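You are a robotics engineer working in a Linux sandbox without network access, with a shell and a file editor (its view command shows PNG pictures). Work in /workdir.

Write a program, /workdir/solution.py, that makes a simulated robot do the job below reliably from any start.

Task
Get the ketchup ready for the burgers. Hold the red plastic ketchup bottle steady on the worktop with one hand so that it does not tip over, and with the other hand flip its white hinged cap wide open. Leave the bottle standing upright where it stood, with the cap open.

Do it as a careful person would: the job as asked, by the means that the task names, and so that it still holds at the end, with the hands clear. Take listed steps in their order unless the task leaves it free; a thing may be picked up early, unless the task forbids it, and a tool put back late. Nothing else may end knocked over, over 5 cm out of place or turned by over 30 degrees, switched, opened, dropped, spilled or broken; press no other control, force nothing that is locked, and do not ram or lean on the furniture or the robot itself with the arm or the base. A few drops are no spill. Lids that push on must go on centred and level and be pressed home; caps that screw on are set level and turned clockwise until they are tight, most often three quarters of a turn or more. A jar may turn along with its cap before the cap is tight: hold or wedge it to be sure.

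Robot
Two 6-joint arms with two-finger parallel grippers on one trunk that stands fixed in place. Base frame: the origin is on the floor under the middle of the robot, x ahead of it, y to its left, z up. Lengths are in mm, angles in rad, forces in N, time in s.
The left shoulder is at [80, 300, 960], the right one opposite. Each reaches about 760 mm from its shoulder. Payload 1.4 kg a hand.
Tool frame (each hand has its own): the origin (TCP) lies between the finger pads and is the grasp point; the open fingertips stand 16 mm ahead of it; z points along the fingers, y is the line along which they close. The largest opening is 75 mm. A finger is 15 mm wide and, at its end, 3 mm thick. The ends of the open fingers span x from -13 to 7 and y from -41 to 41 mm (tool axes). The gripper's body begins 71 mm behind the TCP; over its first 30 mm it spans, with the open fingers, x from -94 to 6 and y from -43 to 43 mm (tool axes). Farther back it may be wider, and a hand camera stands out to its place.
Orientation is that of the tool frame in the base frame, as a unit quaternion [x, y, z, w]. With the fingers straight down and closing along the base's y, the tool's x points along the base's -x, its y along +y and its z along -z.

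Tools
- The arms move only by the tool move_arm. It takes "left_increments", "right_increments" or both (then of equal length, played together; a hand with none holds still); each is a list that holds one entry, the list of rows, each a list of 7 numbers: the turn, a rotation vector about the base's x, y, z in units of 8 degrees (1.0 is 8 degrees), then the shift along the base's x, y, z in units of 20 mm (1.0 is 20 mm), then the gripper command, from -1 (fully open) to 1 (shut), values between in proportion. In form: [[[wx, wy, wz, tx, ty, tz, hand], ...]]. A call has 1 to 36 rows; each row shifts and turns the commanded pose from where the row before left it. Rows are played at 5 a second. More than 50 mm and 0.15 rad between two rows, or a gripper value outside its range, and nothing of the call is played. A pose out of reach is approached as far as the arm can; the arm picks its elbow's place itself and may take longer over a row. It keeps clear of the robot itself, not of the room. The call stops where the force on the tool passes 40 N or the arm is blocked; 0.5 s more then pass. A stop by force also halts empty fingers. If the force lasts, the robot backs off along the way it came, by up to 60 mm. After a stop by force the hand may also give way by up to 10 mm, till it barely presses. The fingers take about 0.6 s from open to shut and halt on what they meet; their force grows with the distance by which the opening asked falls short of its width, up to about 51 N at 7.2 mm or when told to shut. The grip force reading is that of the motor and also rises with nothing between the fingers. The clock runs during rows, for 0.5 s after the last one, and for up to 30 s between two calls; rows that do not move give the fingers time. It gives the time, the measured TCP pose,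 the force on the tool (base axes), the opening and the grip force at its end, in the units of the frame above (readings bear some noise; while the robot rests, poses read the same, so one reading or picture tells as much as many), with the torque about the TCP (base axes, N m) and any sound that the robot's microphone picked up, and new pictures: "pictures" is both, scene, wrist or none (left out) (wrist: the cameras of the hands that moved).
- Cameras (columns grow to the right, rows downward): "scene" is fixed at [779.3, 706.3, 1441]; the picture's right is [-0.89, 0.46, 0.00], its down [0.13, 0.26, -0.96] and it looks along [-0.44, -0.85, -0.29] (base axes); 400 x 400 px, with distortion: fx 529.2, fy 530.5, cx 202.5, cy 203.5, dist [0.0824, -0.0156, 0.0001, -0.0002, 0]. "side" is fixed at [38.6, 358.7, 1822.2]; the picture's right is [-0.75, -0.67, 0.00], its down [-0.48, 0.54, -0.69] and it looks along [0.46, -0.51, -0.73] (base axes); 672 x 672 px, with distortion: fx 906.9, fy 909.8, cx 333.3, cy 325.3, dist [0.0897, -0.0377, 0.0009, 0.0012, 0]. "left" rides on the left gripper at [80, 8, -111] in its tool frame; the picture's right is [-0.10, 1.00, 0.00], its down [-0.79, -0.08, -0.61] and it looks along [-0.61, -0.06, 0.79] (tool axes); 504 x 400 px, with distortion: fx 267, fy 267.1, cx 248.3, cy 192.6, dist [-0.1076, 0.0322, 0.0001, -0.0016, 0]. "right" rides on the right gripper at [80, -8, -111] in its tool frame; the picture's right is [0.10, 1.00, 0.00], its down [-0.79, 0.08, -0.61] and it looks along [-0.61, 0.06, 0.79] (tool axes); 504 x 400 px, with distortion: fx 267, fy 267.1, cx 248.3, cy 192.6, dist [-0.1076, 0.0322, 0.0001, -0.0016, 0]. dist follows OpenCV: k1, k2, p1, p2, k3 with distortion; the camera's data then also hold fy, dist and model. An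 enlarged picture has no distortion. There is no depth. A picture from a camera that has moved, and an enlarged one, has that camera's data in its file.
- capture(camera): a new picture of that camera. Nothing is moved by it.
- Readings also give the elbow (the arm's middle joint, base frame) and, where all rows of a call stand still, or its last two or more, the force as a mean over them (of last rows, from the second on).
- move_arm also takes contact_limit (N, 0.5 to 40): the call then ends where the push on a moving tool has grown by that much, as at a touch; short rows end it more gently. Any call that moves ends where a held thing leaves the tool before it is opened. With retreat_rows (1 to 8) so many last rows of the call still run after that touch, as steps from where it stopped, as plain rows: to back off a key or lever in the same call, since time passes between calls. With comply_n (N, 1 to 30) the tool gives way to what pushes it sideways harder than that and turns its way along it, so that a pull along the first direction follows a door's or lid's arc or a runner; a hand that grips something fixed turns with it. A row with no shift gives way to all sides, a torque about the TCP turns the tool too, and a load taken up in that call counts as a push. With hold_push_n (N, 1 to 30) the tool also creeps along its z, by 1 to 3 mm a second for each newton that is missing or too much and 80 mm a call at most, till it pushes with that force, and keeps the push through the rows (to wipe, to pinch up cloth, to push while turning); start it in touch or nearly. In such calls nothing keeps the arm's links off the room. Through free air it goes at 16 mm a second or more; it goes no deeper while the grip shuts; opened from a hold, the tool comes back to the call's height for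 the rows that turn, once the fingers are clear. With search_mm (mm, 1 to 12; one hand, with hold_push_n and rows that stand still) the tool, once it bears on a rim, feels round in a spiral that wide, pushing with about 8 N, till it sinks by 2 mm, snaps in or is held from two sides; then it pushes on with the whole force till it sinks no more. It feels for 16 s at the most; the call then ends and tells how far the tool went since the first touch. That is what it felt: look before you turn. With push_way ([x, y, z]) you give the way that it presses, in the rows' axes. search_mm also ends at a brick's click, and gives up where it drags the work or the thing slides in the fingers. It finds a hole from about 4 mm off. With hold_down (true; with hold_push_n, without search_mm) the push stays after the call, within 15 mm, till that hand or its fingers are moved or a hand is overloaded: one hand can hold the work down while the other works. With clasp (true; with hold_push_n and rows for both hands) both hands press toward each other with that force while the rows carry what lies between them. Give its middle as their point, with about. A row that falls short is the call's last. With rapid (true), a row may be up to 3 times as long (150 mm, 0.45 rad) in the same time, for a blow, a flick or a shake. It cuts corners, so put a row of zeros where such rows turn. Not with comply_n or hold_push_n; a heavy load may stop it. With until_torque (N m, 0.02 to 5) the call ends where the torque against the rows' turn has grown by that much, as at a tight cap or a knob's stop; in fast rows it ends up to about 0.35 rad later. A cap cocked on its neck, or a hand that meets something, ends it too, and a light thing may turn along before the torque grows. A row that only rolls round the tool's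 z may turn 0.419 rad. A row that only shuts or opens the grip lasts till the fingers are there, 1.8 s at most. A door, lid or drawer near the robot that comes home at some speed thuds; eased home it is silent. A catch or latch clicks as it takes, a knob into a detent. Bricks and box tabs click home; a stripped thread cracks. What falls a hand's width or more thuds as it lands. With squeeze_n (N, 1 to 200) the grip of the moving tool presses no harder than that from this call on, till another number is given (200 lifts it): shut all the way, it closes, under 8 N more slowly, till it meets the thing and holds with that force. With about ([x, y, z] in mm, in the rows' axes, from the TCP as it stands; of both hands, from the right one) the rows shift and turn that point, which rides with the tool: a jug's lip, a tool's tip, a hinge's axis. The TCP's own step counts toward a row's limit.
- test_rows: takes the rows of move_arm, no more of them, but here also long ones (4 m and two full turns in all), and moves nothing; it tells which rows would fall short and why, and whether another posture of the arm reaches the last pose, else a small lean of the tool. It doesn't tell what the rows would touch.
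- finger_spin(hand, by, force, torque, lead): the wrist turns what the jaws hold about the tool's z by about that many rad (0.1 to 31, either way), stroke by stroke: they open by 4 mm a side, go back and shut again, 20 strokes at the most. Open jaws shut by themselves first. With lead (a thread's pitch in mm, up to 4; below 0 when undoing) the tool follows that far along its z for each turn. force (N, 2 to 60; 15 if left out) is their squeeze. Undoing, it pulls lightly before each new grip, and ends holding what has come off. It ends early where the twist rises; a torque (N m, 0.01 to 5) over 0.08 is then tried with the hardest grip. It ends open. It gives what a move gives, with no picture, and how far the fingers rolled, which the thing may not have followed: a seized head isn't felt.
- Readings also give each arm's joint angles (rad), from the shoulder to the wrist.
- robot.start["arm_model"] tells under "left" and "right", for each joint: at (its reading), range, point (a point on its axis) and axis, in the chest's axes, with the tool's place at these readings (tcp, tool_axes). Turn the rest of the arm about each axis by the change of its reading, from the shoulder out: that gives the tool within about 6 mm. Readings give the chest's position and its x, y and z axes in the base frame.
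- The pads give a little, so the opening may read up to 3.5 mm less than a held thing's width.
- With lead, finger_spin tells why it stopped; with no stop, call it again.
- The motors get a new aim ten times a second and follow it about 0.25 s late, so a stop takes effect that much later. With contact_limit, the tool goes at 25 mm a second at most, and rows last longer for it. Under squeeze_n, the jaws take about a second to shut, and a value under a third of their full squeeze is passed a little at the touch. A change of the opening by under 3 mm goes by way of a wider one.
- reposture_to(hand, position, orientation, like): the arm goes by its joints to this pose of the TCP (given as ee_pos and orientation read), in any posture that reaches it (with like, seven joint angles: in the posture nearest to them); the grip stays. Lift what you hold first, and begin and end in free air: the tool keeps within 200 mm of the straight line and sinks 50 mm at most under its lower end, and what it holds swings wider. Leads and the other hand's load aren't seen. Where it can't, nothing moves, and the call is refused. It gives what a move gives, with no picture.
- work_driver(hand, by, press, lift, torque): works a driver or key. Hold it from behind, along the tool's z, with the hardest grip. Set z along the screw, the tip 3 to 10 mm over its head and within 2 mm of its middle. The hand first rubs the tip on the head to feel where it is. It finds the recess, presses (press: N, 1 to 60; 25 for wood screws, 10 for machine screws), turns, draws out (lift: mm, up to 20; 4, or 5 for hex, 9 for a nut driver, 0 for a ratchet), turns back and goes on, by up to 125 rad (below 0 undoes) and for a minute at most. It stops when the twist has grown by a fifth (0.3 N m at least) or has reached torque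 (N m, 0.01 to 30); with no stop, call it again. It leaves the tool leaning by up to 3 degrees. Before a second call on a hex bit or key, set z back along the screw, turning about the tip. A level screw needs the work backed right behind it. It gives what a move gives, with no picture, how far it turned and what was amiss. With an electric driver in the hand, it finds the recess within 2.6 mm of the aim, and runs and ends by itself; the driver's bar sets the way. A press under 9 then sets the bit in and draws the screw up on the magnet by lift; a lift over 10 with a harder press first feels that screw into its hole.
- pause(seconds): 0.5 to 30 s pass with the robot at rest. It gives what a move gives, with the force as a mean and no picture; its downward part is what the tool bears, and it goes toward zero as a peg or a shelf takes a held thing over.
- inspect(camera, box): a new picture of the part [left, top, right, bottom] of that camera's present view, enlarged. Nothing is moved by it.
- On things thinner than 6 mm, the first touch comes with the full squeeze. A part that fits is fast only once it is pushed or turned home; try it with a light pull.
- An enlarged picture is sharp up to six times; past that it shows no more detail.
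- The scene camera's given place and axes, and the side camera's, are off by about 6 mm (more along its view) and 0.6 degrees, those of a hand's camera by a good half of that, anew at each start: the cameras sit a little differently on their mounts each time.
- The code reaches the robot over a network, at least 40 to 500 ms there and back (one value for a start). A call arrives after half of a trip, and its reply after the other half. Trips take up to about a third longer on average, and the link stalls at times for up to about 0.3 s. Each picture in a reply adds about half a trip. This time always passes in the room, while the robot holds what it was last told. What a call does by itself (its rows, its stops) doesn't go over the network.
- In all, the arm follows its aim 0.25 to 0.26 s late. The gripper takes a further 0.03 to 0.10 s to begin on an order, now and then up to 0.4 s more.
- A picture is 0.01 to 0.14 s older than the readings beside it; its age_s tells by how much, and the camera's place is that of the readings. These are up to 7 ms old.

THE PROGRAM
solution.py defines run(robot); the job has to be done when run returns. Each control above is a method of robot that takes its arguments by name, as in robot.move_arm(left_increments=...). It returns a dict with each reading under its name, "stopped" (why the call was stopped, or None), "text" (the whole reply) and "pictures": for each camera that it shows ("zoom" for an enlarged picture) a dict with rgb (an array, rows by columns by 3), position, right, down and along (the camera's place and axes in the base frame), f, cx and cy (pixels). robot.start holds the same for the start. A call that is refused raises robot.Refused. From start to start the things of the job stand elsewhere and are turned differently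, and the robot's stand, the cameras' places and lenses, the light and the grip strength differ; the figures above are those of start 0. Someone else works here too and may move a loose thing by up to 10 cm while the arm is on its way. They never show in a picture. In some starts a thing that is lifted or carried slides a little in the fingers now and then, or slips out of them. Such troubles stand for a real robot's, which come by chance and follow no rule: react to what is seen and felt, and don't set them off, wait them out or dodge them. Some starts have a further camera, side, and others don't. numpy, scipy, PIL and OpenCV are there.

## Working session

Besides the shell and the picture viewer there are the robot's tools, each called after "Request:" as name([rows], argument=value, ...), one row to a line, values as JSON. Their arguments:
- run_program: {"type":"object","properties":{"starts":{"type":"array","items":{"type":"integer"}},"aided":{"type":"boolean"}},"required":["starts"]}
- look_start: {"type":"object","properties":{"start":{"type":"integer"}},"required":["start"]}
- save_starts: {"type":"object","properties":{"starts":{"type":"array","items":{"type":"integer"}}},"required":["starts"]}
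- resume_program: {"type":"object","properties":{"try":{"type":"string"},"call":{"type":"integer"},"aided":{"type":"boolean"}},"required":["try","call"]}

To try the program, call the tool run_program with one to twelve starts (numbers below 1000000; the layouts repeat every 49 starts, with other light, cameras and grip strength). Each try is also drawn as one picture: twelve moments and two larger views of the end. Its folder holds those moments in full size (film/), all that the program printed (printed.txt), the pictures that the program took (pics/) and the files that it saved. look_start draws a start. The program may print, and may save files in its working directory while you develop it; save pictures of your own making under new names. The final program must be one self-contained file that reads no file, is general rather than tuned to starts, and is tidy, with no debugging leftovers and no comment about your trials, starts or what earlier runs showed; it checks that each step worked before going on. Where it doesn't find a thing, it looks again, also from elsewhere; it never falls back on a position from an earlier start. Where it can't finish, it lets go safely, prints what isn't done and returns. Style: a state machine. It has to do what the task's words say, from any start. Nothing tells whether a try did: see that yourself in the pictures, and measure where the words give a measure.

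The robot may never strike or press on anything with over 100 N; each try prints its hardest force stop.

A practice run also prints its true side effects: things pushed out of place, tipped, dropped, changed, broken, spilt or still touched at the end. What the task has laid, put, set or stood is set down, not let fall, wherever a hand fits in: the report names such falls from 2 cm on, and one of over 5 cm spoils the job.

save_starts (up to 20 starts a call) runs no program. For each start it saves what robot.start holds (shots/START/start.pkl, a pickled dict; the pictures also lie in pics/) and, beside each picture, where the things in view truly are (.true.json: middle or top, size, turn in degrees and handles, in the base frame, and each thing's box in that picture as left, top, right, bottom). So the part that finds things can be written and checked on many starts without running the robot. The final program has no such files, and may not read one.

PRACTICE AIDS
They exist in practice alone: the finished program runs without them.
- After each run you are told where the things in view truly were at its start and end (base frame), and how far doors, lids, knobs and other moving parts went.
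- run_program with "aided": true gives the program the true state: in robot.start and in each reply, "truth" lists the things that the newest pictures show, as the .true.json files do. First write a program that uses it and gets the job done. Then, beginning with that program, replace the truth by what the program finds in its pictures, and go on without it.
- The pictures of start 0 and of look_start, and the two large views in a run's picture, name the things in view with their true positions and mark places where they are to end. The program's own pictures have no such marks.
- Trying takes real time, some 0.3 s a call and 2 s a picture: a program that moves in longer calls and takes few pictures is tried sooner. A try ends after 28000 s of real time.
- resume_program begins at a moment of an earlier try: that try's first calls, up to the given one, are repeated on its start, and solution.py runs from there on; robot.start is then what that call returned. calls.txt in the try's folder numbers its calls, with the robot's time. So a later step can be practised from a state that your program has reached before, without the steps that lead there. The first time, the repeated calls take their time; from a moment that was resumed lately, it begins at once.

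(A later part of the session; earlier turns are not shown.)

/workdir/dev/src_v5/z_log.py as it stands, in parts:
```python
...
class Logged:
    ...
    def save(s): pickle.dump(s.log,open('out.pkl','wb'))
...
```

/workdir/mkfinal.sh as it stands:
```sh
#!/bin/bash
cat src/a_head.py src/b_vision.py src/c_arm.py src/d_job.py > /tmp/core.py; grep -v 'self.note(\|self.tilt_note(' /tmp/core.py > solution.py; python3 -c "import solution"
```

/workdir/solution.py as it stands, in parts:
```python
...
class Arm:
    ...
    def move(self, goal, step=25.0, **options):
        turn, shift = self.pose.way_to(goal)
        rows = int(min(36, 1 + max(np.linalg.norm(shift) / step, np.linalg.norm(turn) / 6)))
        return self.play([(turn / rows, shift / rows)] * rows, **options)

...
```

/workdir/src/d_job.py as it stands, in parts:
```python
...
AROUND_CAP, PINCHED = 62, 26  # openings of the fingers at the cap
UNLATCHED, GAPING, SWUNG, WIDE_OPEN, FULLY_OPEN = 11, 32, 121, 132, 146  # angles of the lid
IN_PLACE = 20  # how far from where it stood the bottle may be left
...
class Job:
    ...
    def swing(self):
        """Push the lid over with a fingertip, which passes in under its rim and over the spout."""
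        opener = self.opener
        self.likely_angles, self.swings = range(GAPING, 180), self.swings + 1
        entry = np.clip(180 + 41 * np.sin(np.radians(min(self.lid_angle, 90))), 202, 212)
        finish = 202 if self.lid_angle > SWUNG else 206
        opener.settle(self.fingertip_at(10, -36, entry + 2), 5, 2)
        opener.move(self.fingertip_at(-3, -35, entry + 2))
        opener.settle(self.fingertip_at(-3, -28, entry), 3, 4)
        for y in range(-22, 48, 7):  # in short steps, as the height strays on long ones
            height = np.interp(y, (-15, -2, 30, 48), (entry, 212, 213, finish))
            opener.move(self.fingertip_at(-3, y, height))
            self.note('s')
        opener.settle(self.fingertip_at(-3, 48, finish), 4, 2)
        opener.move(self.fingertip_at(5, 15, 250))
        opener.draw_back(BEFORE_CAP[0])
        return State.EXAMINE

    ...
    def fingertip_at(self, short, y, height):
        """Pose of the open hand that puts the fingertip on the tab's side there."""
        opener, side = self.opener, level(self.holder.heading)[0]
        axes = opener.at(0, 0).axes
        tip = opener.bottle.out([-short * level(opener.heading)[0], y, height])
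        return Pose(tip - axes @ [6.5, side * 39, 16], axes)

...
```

```bash
cd /workdir && python3 - <<'E'
p='src/d_job.py'; s=open(p).read()
a="UNLATCHED, GAPING, SWUNG, WIDE_OPEN, FULLY_OPEN = 11, 32, 121, 132, 146  # angles of the lid"
assert a in s
s=s.replace(a,"UNLATCHED, GAPING, RAISED, SWUNG, WIDE_OPEN, FULLY_OPEN = 11, 32, 52, 121, 132, 146  # lid angles")
a="        finish = 202 if self.lid_angle > SWUNG else 206\n"
assert a in s
s=s.replace(a,a+'''        way_in = ((-15, entry), (-2, 212))
        if self.lid_angle < RAISED:  # a level push can fold a low lid down, so follow the tab's arc
            way_in = ((-22, entry), (-1, 221), (13, 221))
        stations, heights = zip(*way_in, (30, 213), (48, finish))
''')
a='''            height = np.interp(y, (-15, -2, 30, 48), (entry, 212, 213, finish))
            opener.move(self.fingertip_at(-3, y, height))
'''
assert a in s
s=s.replace(a,'''            opener.move(self.fingertip_at(-3, y, np.interp(y, stations, heights)))
''')
open(p,'w').write(s)
E
./mkfinal.sh; diff dev/solution_v7.py solution.py; awk 'length>101' solution.py; cp solution.py dev/solution_v8.py; md5sum solution.py
```

```text
648c648
< UNLATCHED, GAPING, SWUNG, WIDE_OPEN, FULLY_OPEN = 11, 32, 121, 132, 146  # angles of the lid
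---
> UNLATCHED, GAPING, RAISED, SWUNG, WIDE_OPEN, FULLY_OPEN = 11, 32, 52, 121, 132, 146  # lid angles
831a832,835
>         way_in = ((-15, entry), (-2, 212))
>         if self.lid_angle < RAISED:  # a level push can fold a low lid down, so follow the tab's arc
>             way_in = ((-22, entry), (-1, 221), (13, 221))
>         stations, heights = zip(*way_in, (30, 213), (48, finish))
836,837c840
<             height = np.interp(y, (-15, -2, 30, 48), (entry, 212, 213, finish))
<             opener.move(self.fingertip_at(-3, y, height))
---
>             opener.move(self.fingertip_at(-3, y, np.interp(y, stations, heights)))
49b0426f1f09b7a6dd10880ea97a39e9  solution.py
```

Request:
run_program(starts=[8098,8105,8106,8107,8108,8109,8110,8111,8112,8113,8114])

```text
start 8098: the program ran to its end; ended at 123 s after 106 calls; force stops 1, the hardest at 40 N; side effects: none; picture: runs/135_start8098/film.png
truly, at the start (base frame, mm): tomato ketchup bottle middle [586.0, -27.0, 1008.0], turned 14.0 degrees; tomato ketchup bottle flip lid middle [586.0, -27.0, 1110.0], turned to -0.0 degrees (shut 0.0, open 150.0); kitchen roll middle [578.0, -417.0, 1025.0], turned -60.0 degrees; dish brush middle [550.0, -625.0, 930.0], turned -78.0 degrees; bun top middle [831.0, 282.0, 931.0]; serving platter middle [832.0, 225.0, 920.0], turned -90.0 degrees
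truly, at the end (base frame, mm): tomato ketchup bottle middle [572.0, -28.0, 1010.0]; tomato ketchup bottle flip lid middle [556.0, 8.0, 1113.0], turned to 150.0 degrees (shut 0.0, open 150.0); kitchen roll middle [578.0, -417.0, 1025.0], turned -60.0 degrees
truly, parts that move: tomato ketchup bottle flip lid turns from 0 (shut) to 150 (open) degrees: -0 at the start, -0 to 150 on the way, 150 at the end
Done: the bottle stands in place, its cap about 150 degrees open.

start 8105: the program ran to its end; ended at 114 s after 87 calls; force stops 1, the hardest at 40 N; side effects: none; picture: runs/135_start8105/film.png
truly, at the start (base frame, mm): tomato ketchup bottle middle [639.0, 53.0, 1005.0], turned -135.0 degrees; tomato ketchup bottle flip lid middle [638.0, 53.0, 1108.0], turned to -0.0 degrees (shut 0.0, open 150.0); kitchen roll middle [428.0, -367.0, 1025.0], turned -60.0 degrees; dish brush middle [400.0, -575.0, 930.0], turned -78.0 degrees; washing-up liquid middle [410.0, -750.0, 979.0], turned -90.0 degrees; washing-up liquid pump middle [420.0, -750.0, 1079.0], slid to -0.0 (shut 0.0, open 13.0); sponge middle [550.0, -630.0, 926.0]; bun top middle [681.0, 332.0, 931.0]; serving platter middle [682.0, 275.0, 920.0], turned -90.0 degrees; bun top middle [681.0, 219.0, 931.0]; tap lever middle [654.0, -545.0, 965.0], turned to -0.0 degrees (shut 0.0, open 50.0); tongs middle [618.0, 616.0, 925.0], turned 92.0 degrees
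truly, at the end (base frame, mm): tomato ketchup bottle middle [644.0, 48.0, 1007.0]; tomato ketchup bottle flip lid middle [670.0, 18.0, 1111.0], turned to 150.0 degrees (shut 0.0, open 150.0); kitchen roll middle [428.0, -367.0, 1025.0], turned -60.0 degrees; bun top middle [681.0, 219.0, 931.0]
truly, parts that move: tomato ketchup bottle flip lid turns from 0 (shut) to 150 (open) degrees: -0 at the start, -0 to 150 on the way, 150 at the end; washing-up liquid pump slides from 0 (shut) to 13 (open) mm: -0 at the start, -0 to -0 on the way, -0 at the end; tap lever turns from 0 (shut) to 50 (open) degrees: -0 at the start, -0 to -0 on the way, -0 at the end
Done: the bottle stands in place, its cap about 150 degrees open.

start 8106: the program ran to its end; ended at 94 s after 100 calls; force stops 0; side effects: none; picture: runs/135_start8106/film.png
truly, at the start (base frame, mm): tomato ketchup bottle middle [535.0, 56.0, 1008.0], turned -49.0 degrees; tomato ketchup bottle flip lid middle [535.0, 56.0, 1110.0], turned to -0.0 degrees (shut 0.0, open 150.0); kitchen roll middle [528.0, -467.0, 1025.0], turned -60.0 degrees
truly, at the end (base frame, mm): tomato ketchup bottle middle [538.0, 53.0, 1010.0]; tomato ketchup bottle flip lid middle [568.0, 80.0, 1113.0], turned to 150.0 degrees (shut 0.0, open 150.0); kitchen roll middle [528.0, -467.0, 1025.0], turned -60.0 degrees
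truly, parts that move: tomato ketchup bottle flip lid turns from 0 (shut) to 150 (open) degrees: -0 at the start, -0 to 150 on the way, 150 at the end
Done: the bottle stands in place, its cap about 150 degrees open.

start 8107: the program ran to its end; ended at 185 s after 179 calls; force stops 0; side effects: none; picture: runs/135_start8107/film.png
truly, at the start (base frame, mm): tomato ketchup bottle middle [487.0, -82.0, 1008.0], turned 38.0 degrees; tomato ketchup bottle flip lid middle [487.0, -82.0, 1110.0], turned to -0.0 degrees (shut 0.0, open 150.0); kitchen roll middle [478.0, -417.0, 1025.0], turned -60.0 degrees; dish brush middle [450.0, -625.0, 930.0], turned -78.0 degrees; bun top middle [731.0, 282.0, 931.0]; serving platter middle [732.0, 225.0, 920.0], turned -90.0 degrees; tongs middle [668.0, 566.0, 925.0], turned 92.0 degrees; bun top middle [731.0, 169.0, 931.0]
truly, at the end (base frame, mm): tomato ketchup bottle middle [494.0, -80.0, 1010.0]; tomato ketchup bottle flip lid middle [470.0, -49.0, 1113.0], turned to 150.0 degrees (shut 0.0, open 150.0); kitchen roll middle [478.0, -417.0, 1025.0], turned -60.0 degrees
truly, parts that move: tomato ketchup bottle flip lid turns from 0 (shut) to 150 (open) degrees: -0 at the start, -0 to 150 on the way, 150 at the end
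Done: the bottle stands in place, its cap about 150 degrees open.

start 8108: the program ran to its end; ended at 109 s after 102 calls; force stops 1, the hardest at 40 N; side effects: none; picture: runs/135_start8108/film.png
truly, at the start (base frame, mm): tomato ketchup bottle middle [520.0, 55.0, 1008.0], turned 1.0 degrees; tomato ketchup bottle flip lid middle [520.0, 55.0, 1110.0], turned to -0.0 degrees (shut 0.0, open 150.0); kitchen roll middle [478.0, -417.0, 1025.0], turned -60.0 degrees; dish brush middle [450.0, -625.0, 930.0], turned -78.0 degrees; bun top middle [731.0, 282.0, 931.0]; serving platter middle [732.0, 225.0, 920.0], turned -90.0 degrees; tongs middle [668.0, 566.0, 925.0], turned 92.0 degrees; bun top middle [731.0, 169.0, 931.0]
truly, at the end (base frame, mm): tomato ketchup bottle middle [526.0, 63.0, 1010.0]; tomato ketchup bottle flip lid middle [522.0, 102.0, 1113.0], turned to 150.0 degrees (shut 0.0, open 150.0); kitchen roll middle [478.0, -417.0, 1025.0], turned -60.0 degrees
truly, parts that move: tomato ketchup bottle flip lid turns from 0 (shut) to 150 (open) degrees: -0 at the start, -0 to 150 on the way, 150 at the end
Done: the bottle stands in place, its cap about 147 degrees open.

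start 8109: the program ran to its end; ended at 100 s after 98 calls; force stops 1, the hardest at 40 N; side effects: none; picture: runs/135_start8109/film.png
truly, at the start (base frame, mm): tomato ketchup bottle middle [597.0, 168.0, 1008.0], turned -114.0 degrees; tomato ketchup bottle flip lid middle [597.0, 168.0, 1110.0], turned to -0.0 degrees (shut 0.0, open 150.0); kitchen roll middle [528.0, -367.0, 1025.0], turned -60.0 degrees; dish brush middle [500.0, -575.0, 930.0], turned -78.0 degrees
truly, at the end (base frame, mm): tomato ketchup bottle middle [598.0, 168.0, 1010.0]; tomato ketchup bottle flip lid middle [634.0, 150.0, 1113.0], turned to 150.0 degrees (shut 0.0, open 150.0); kitchen roll middle [528.0, -367.0, 1025.0], turned -60.0 degrees
truly, parts that move: tomato ketchup bottle flip lid turns from 0 (shut) to 150 (open) degrees: -0 at the start, -0 to 150 on the way, 150 at the end
Done: the bottle stands in place, its cap about 150 degrees open.

start 8110: the program ran to its end; ended at 99 s after 87 calls; force stops 0; side effects: none; picture: runs/135_start8110/film.png
truly, at the start (base frame, mm): tomato ketchup bottle middle [526.0, 9.0, 1008.0], turned 49.0 degrees; tomato ketchup bottle flip lid middle [526.0, 9.0, 1110.0], turned to -0.0 degrees (shut 0.0, open 150.0); kitchen roll middle [578.0, -417.0, 1025.0], turned -60.0 degrees; dish brush middle [550.0, -625.0, 930.0], turned -78.0 degrees; bun top middle [831.0, 282.0, 931.0]; serving platter middle [832.0, 225.0, 920.0], turned -90.0 degrees
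truly, at the end (base frame, mm): tomato ketchup bottle middle [522.0, 14.0, 1010.0]; tomato ketchup bottle flip lid middle [490.0, 39.0, 1113.0], turned to 150.0 degrees (shut 0.0, open 150.0); kitchen roll middle [578.0, -417.0, 1025.0], turned -60.0 degrees
truly, parts that move: tomato ketchup bottle flip lid turns from 0 (shut) to 150 (open) degrees: -0 at the start, -0 to 150 on the way, 150 at the end
Done: the bottle stands in place, its cap about 150 degrees open.

start 8111: the program ran to its end; ended at 119 s after 89 calls; force stops 0; side effects: none; picture: runs/135_start8111/film.png
truly, at the start (base frame, mm): tomato ketchup bottle middle [561.0, 55.0, 1008.0], turned -53.0 degrees; tomato ketchup bottle flip lid middle [561.0, 55.0, 1110.0], turned to -0.0 degrees (shut 0.0, open 150.0); kitchen roll middle [478.0, -417.0, 1025.0], turned -60.0 degrees; bun top middle [731.0, 282.0, 931.0]; serving platter middle [732.0, 225.0, 920.0], turned -90.0 degrees; tongs middle [668.0, 566.0, 925.0], turned 92.0 degrees; bun top middle [731.0, 169.0, 931.0]
truly, at the end (base frame, mm): tomato ketchup bottle middle [562.0, 51.0, 1010.0]; tomato ketchup bottle flip lid middle [593.0, 75.0, 1113.0], turned to 150.0 degrees (shut 0.0, open 150.0); kitchen roll middle [478.0, -417.0, 1025.0], turned -60.0 degrees
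truly, parts that move: tomato ketchup bottle flip lid turns from 0 (shut) to 150 (open) degrees: -0 at the start, -0 to 150 on the way, 150 at the end
Done: the bottle stands in place, its cap about 150 degrees open.

start 8112: the program ran to its end; ended at 84 s after 84 calls; force stops 0; side effects: none; picture: runs/135_start8112/film.png
truly, at the start (base frame, mm): tomato ketchup bottle middle [494.0, -28.0, 1008.0], turned -10.0 degrees; tomato ketchup bottle flip lid middle [494.0, -28.0, 1110.0], turned to -0.0 degrees (shut 0.0, open 150.0); kitchen roll middle [478.0, -417.0, 1025.0], turned -60.0 degrees; bun top middle [731.0, 282.0, 931.0]; serving platter middle [732.0, 225.0, 920.0], turned -90.0 degrees; tongs middle [668.0, 566.0, 925.0], turned 92.0 degrees; bun top middle [731.0, 169.0, 931.0]
truly, at the end (base frame, mm): tomato ketchup bottle middle [498.0, -23.0, 1010.0]; tomato ketchup bottle flip lid middle [503.0, 16.0, 1113.0], turned to 150.0 degrees (shut 0.0, open 150.0); kitchen roll middle [478.0, -417.0, 1025.0], turned -60.0 degrees
truly, parts that move: tomato ketchup bottle flip lid turns from 0 (shut) to 150 (open) degrees: -0 at the start, -0 to 150 on the way, 150 at the end
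Done: the bottle stands in place, its cap about 150 degrees open.

start 8113: the program ran to its end; ended at 107 s after 89 calls; force stops 1, the hardest at 40 N; side effects: none; picture: runs/135_start8113/film.png
truly, at the start (base frame, mm): tomato ketchup bottle middle [497.0, -63.0, 1008.0], turned 114.0 degrees; tomato ketchup bottle flip lid middle [497.0, -63.0, 1110.0], turned to -0.0 degrees (shut 0.0, open 150.0); kitchen roll middle [478.0, -417.0, 1025.0], turned -60.0 degrees; dish brush middle [450.0, -625.0, 930.0], turned -78.0 degrees; bun top middle [731.0, 282.0, 931.0]; serving platter middle [732.0, 225.0, 920.0], turned -90.0 degrees; tongs middle [668.0, 566.0, 925.0], turned 92.0 degrees; bun top middle [731.0, 169.0, 931.0]
truly, at the end (base frame, mm): tomato ketchup bottle middle [497.0, -60.0, 1010.0]; tomato ketchup bottle flip lid middle [461.0, -75.0, 1113.0], turned to 150.0 degrees (shut 0.0, open 150.0); kitchen roll middle [478.0, -417.0, 1025.0], turned -60.0 degrees
truly, parts that move: tomato ketchup bottle flip lid turns from 0 (shut) to 150 (open) degrees: -0 at the start, -0 to 150 on the way, 150 at the end
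Done: the bottle stands in place, its cap about 150 degrees open.

start 8114: the program ran to its end; ended at 107 s after 88 calls; force stops 1, the hardest at 40 N; side effects: none; picture: runs/135_start8114/film.png
truly, at the start (base frame, mm): tomato ketchup bottle middle [472.0, -105.0, 1008.0], turned 159.0 degrees; tomato ketchup bottle flip lid middle [472.0, -105.0, 1110.0], turned to -0.0 degrees (shut 0.0, open 150.0); kitchen roll middle [478.0, -467.0, 1025.0], turned -60.0 degrees; tongs middle [668.0, 516.0, 925.0], turned 92.0 degrees; dish brush middle [450.0, -675.0, 930.0], turned -78.0 degrees; bun top middle [731.0, 232.0, 931.0]; serving platter middle [732.0, 175.0, 920.0], turned -90.0 degrees
truly, at the end (base frame, mm): tomato ketchup bottle middle [480.0, -116.0, 1010.0]; tomato ketchup bottle flip lid middle [462.0, -151.0, 1113.0], turned to 150.0 degrees (shut 0.0, open 150.0); kitchen roll middle [478.0, -467.0, 1025.0], turned -60.0 degrees
truly, parts that move: tomato ketchup bottle flip lid turns from 0 (shut) to 150 (open) degrees: -0 at the start, -0 to 150 on the way, 150 at the end
Done: the bottle stands in place, its cap about 147 degrees open.
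```

```bash
cd /workdir && cmp solution.py runs/135_start8114/solution.py && echo same && grep -n "open(\|truth\|pickle\|note(" solution.py; python3 -c "
from PIL import Image, ImageDraw
import glob
m=Image.new('RGB',(4*380,3*380))
for k,d in enumerate(sorted(glob.glob('runs/135_*'))):
    i=Image.open(sorted(glob.glob(d+'/film/*.png'))[-1]).convert('RGB').crop((120,0,520,400)).resize((380,380)); ImageDraw.Draw(i).text((4,4),d[-4:],fill=(255,0,0)); m.paste(i,((k%4)*380,(k//4)*380))
m.save('dev/m.png')
"
```

```text
same
```

View /workdir/dev/m.png

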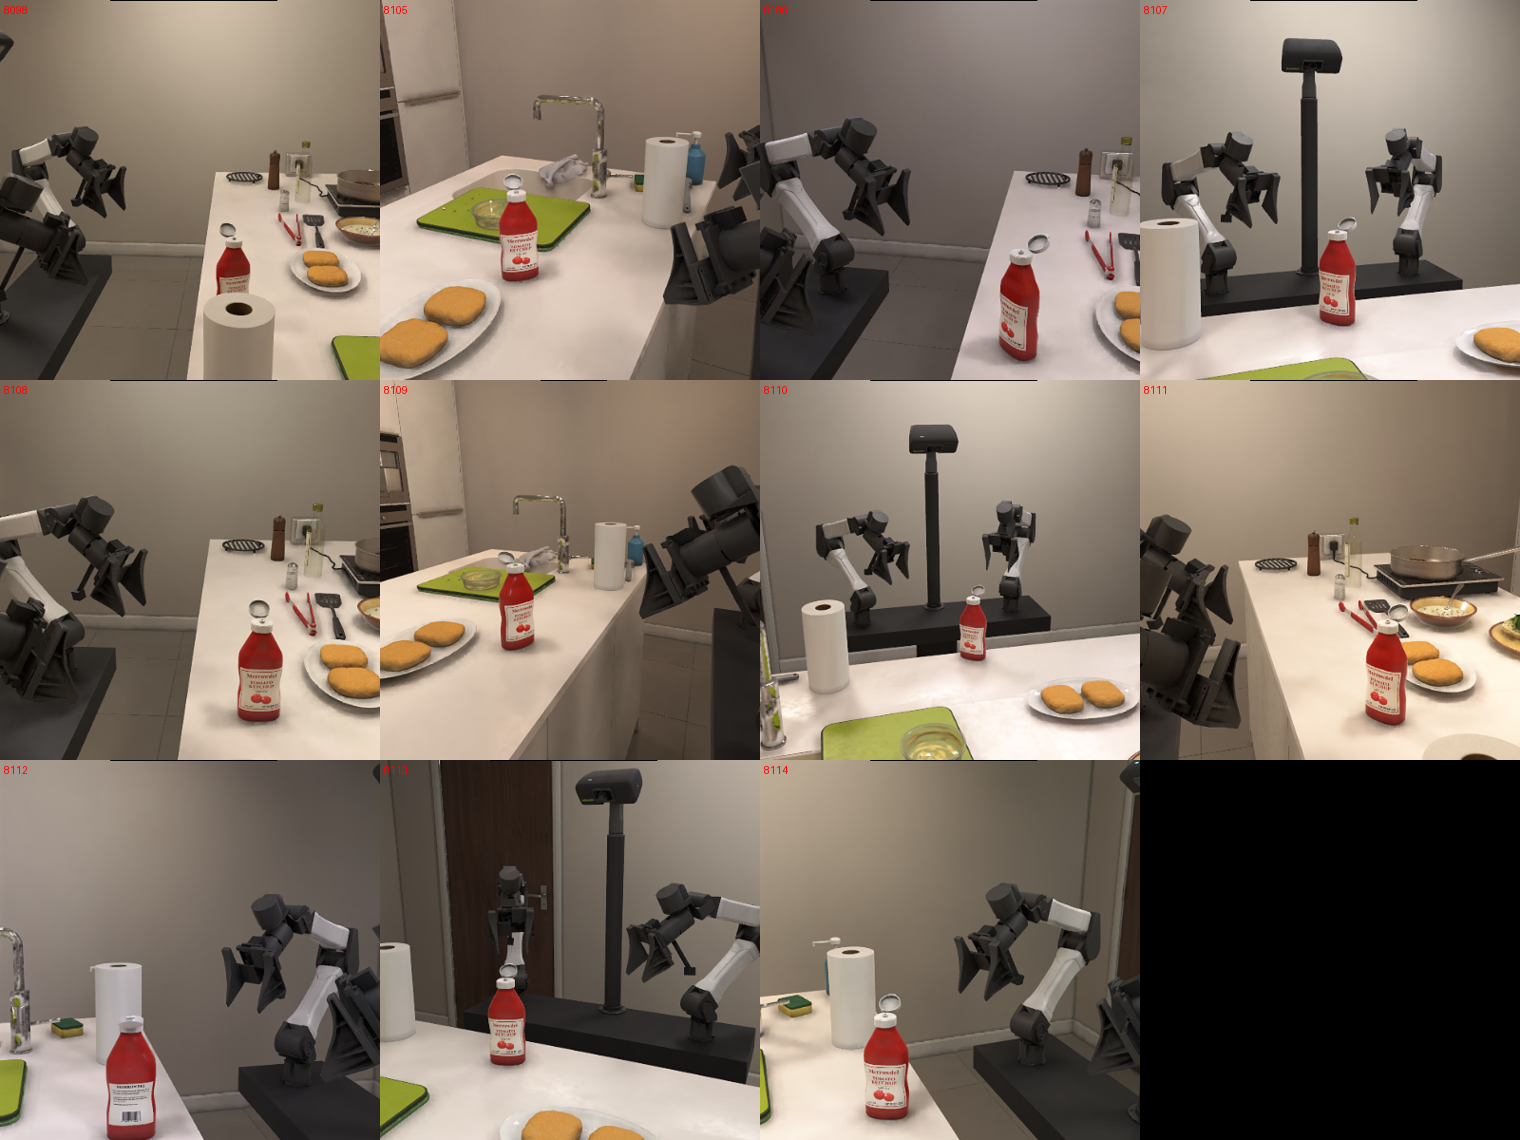

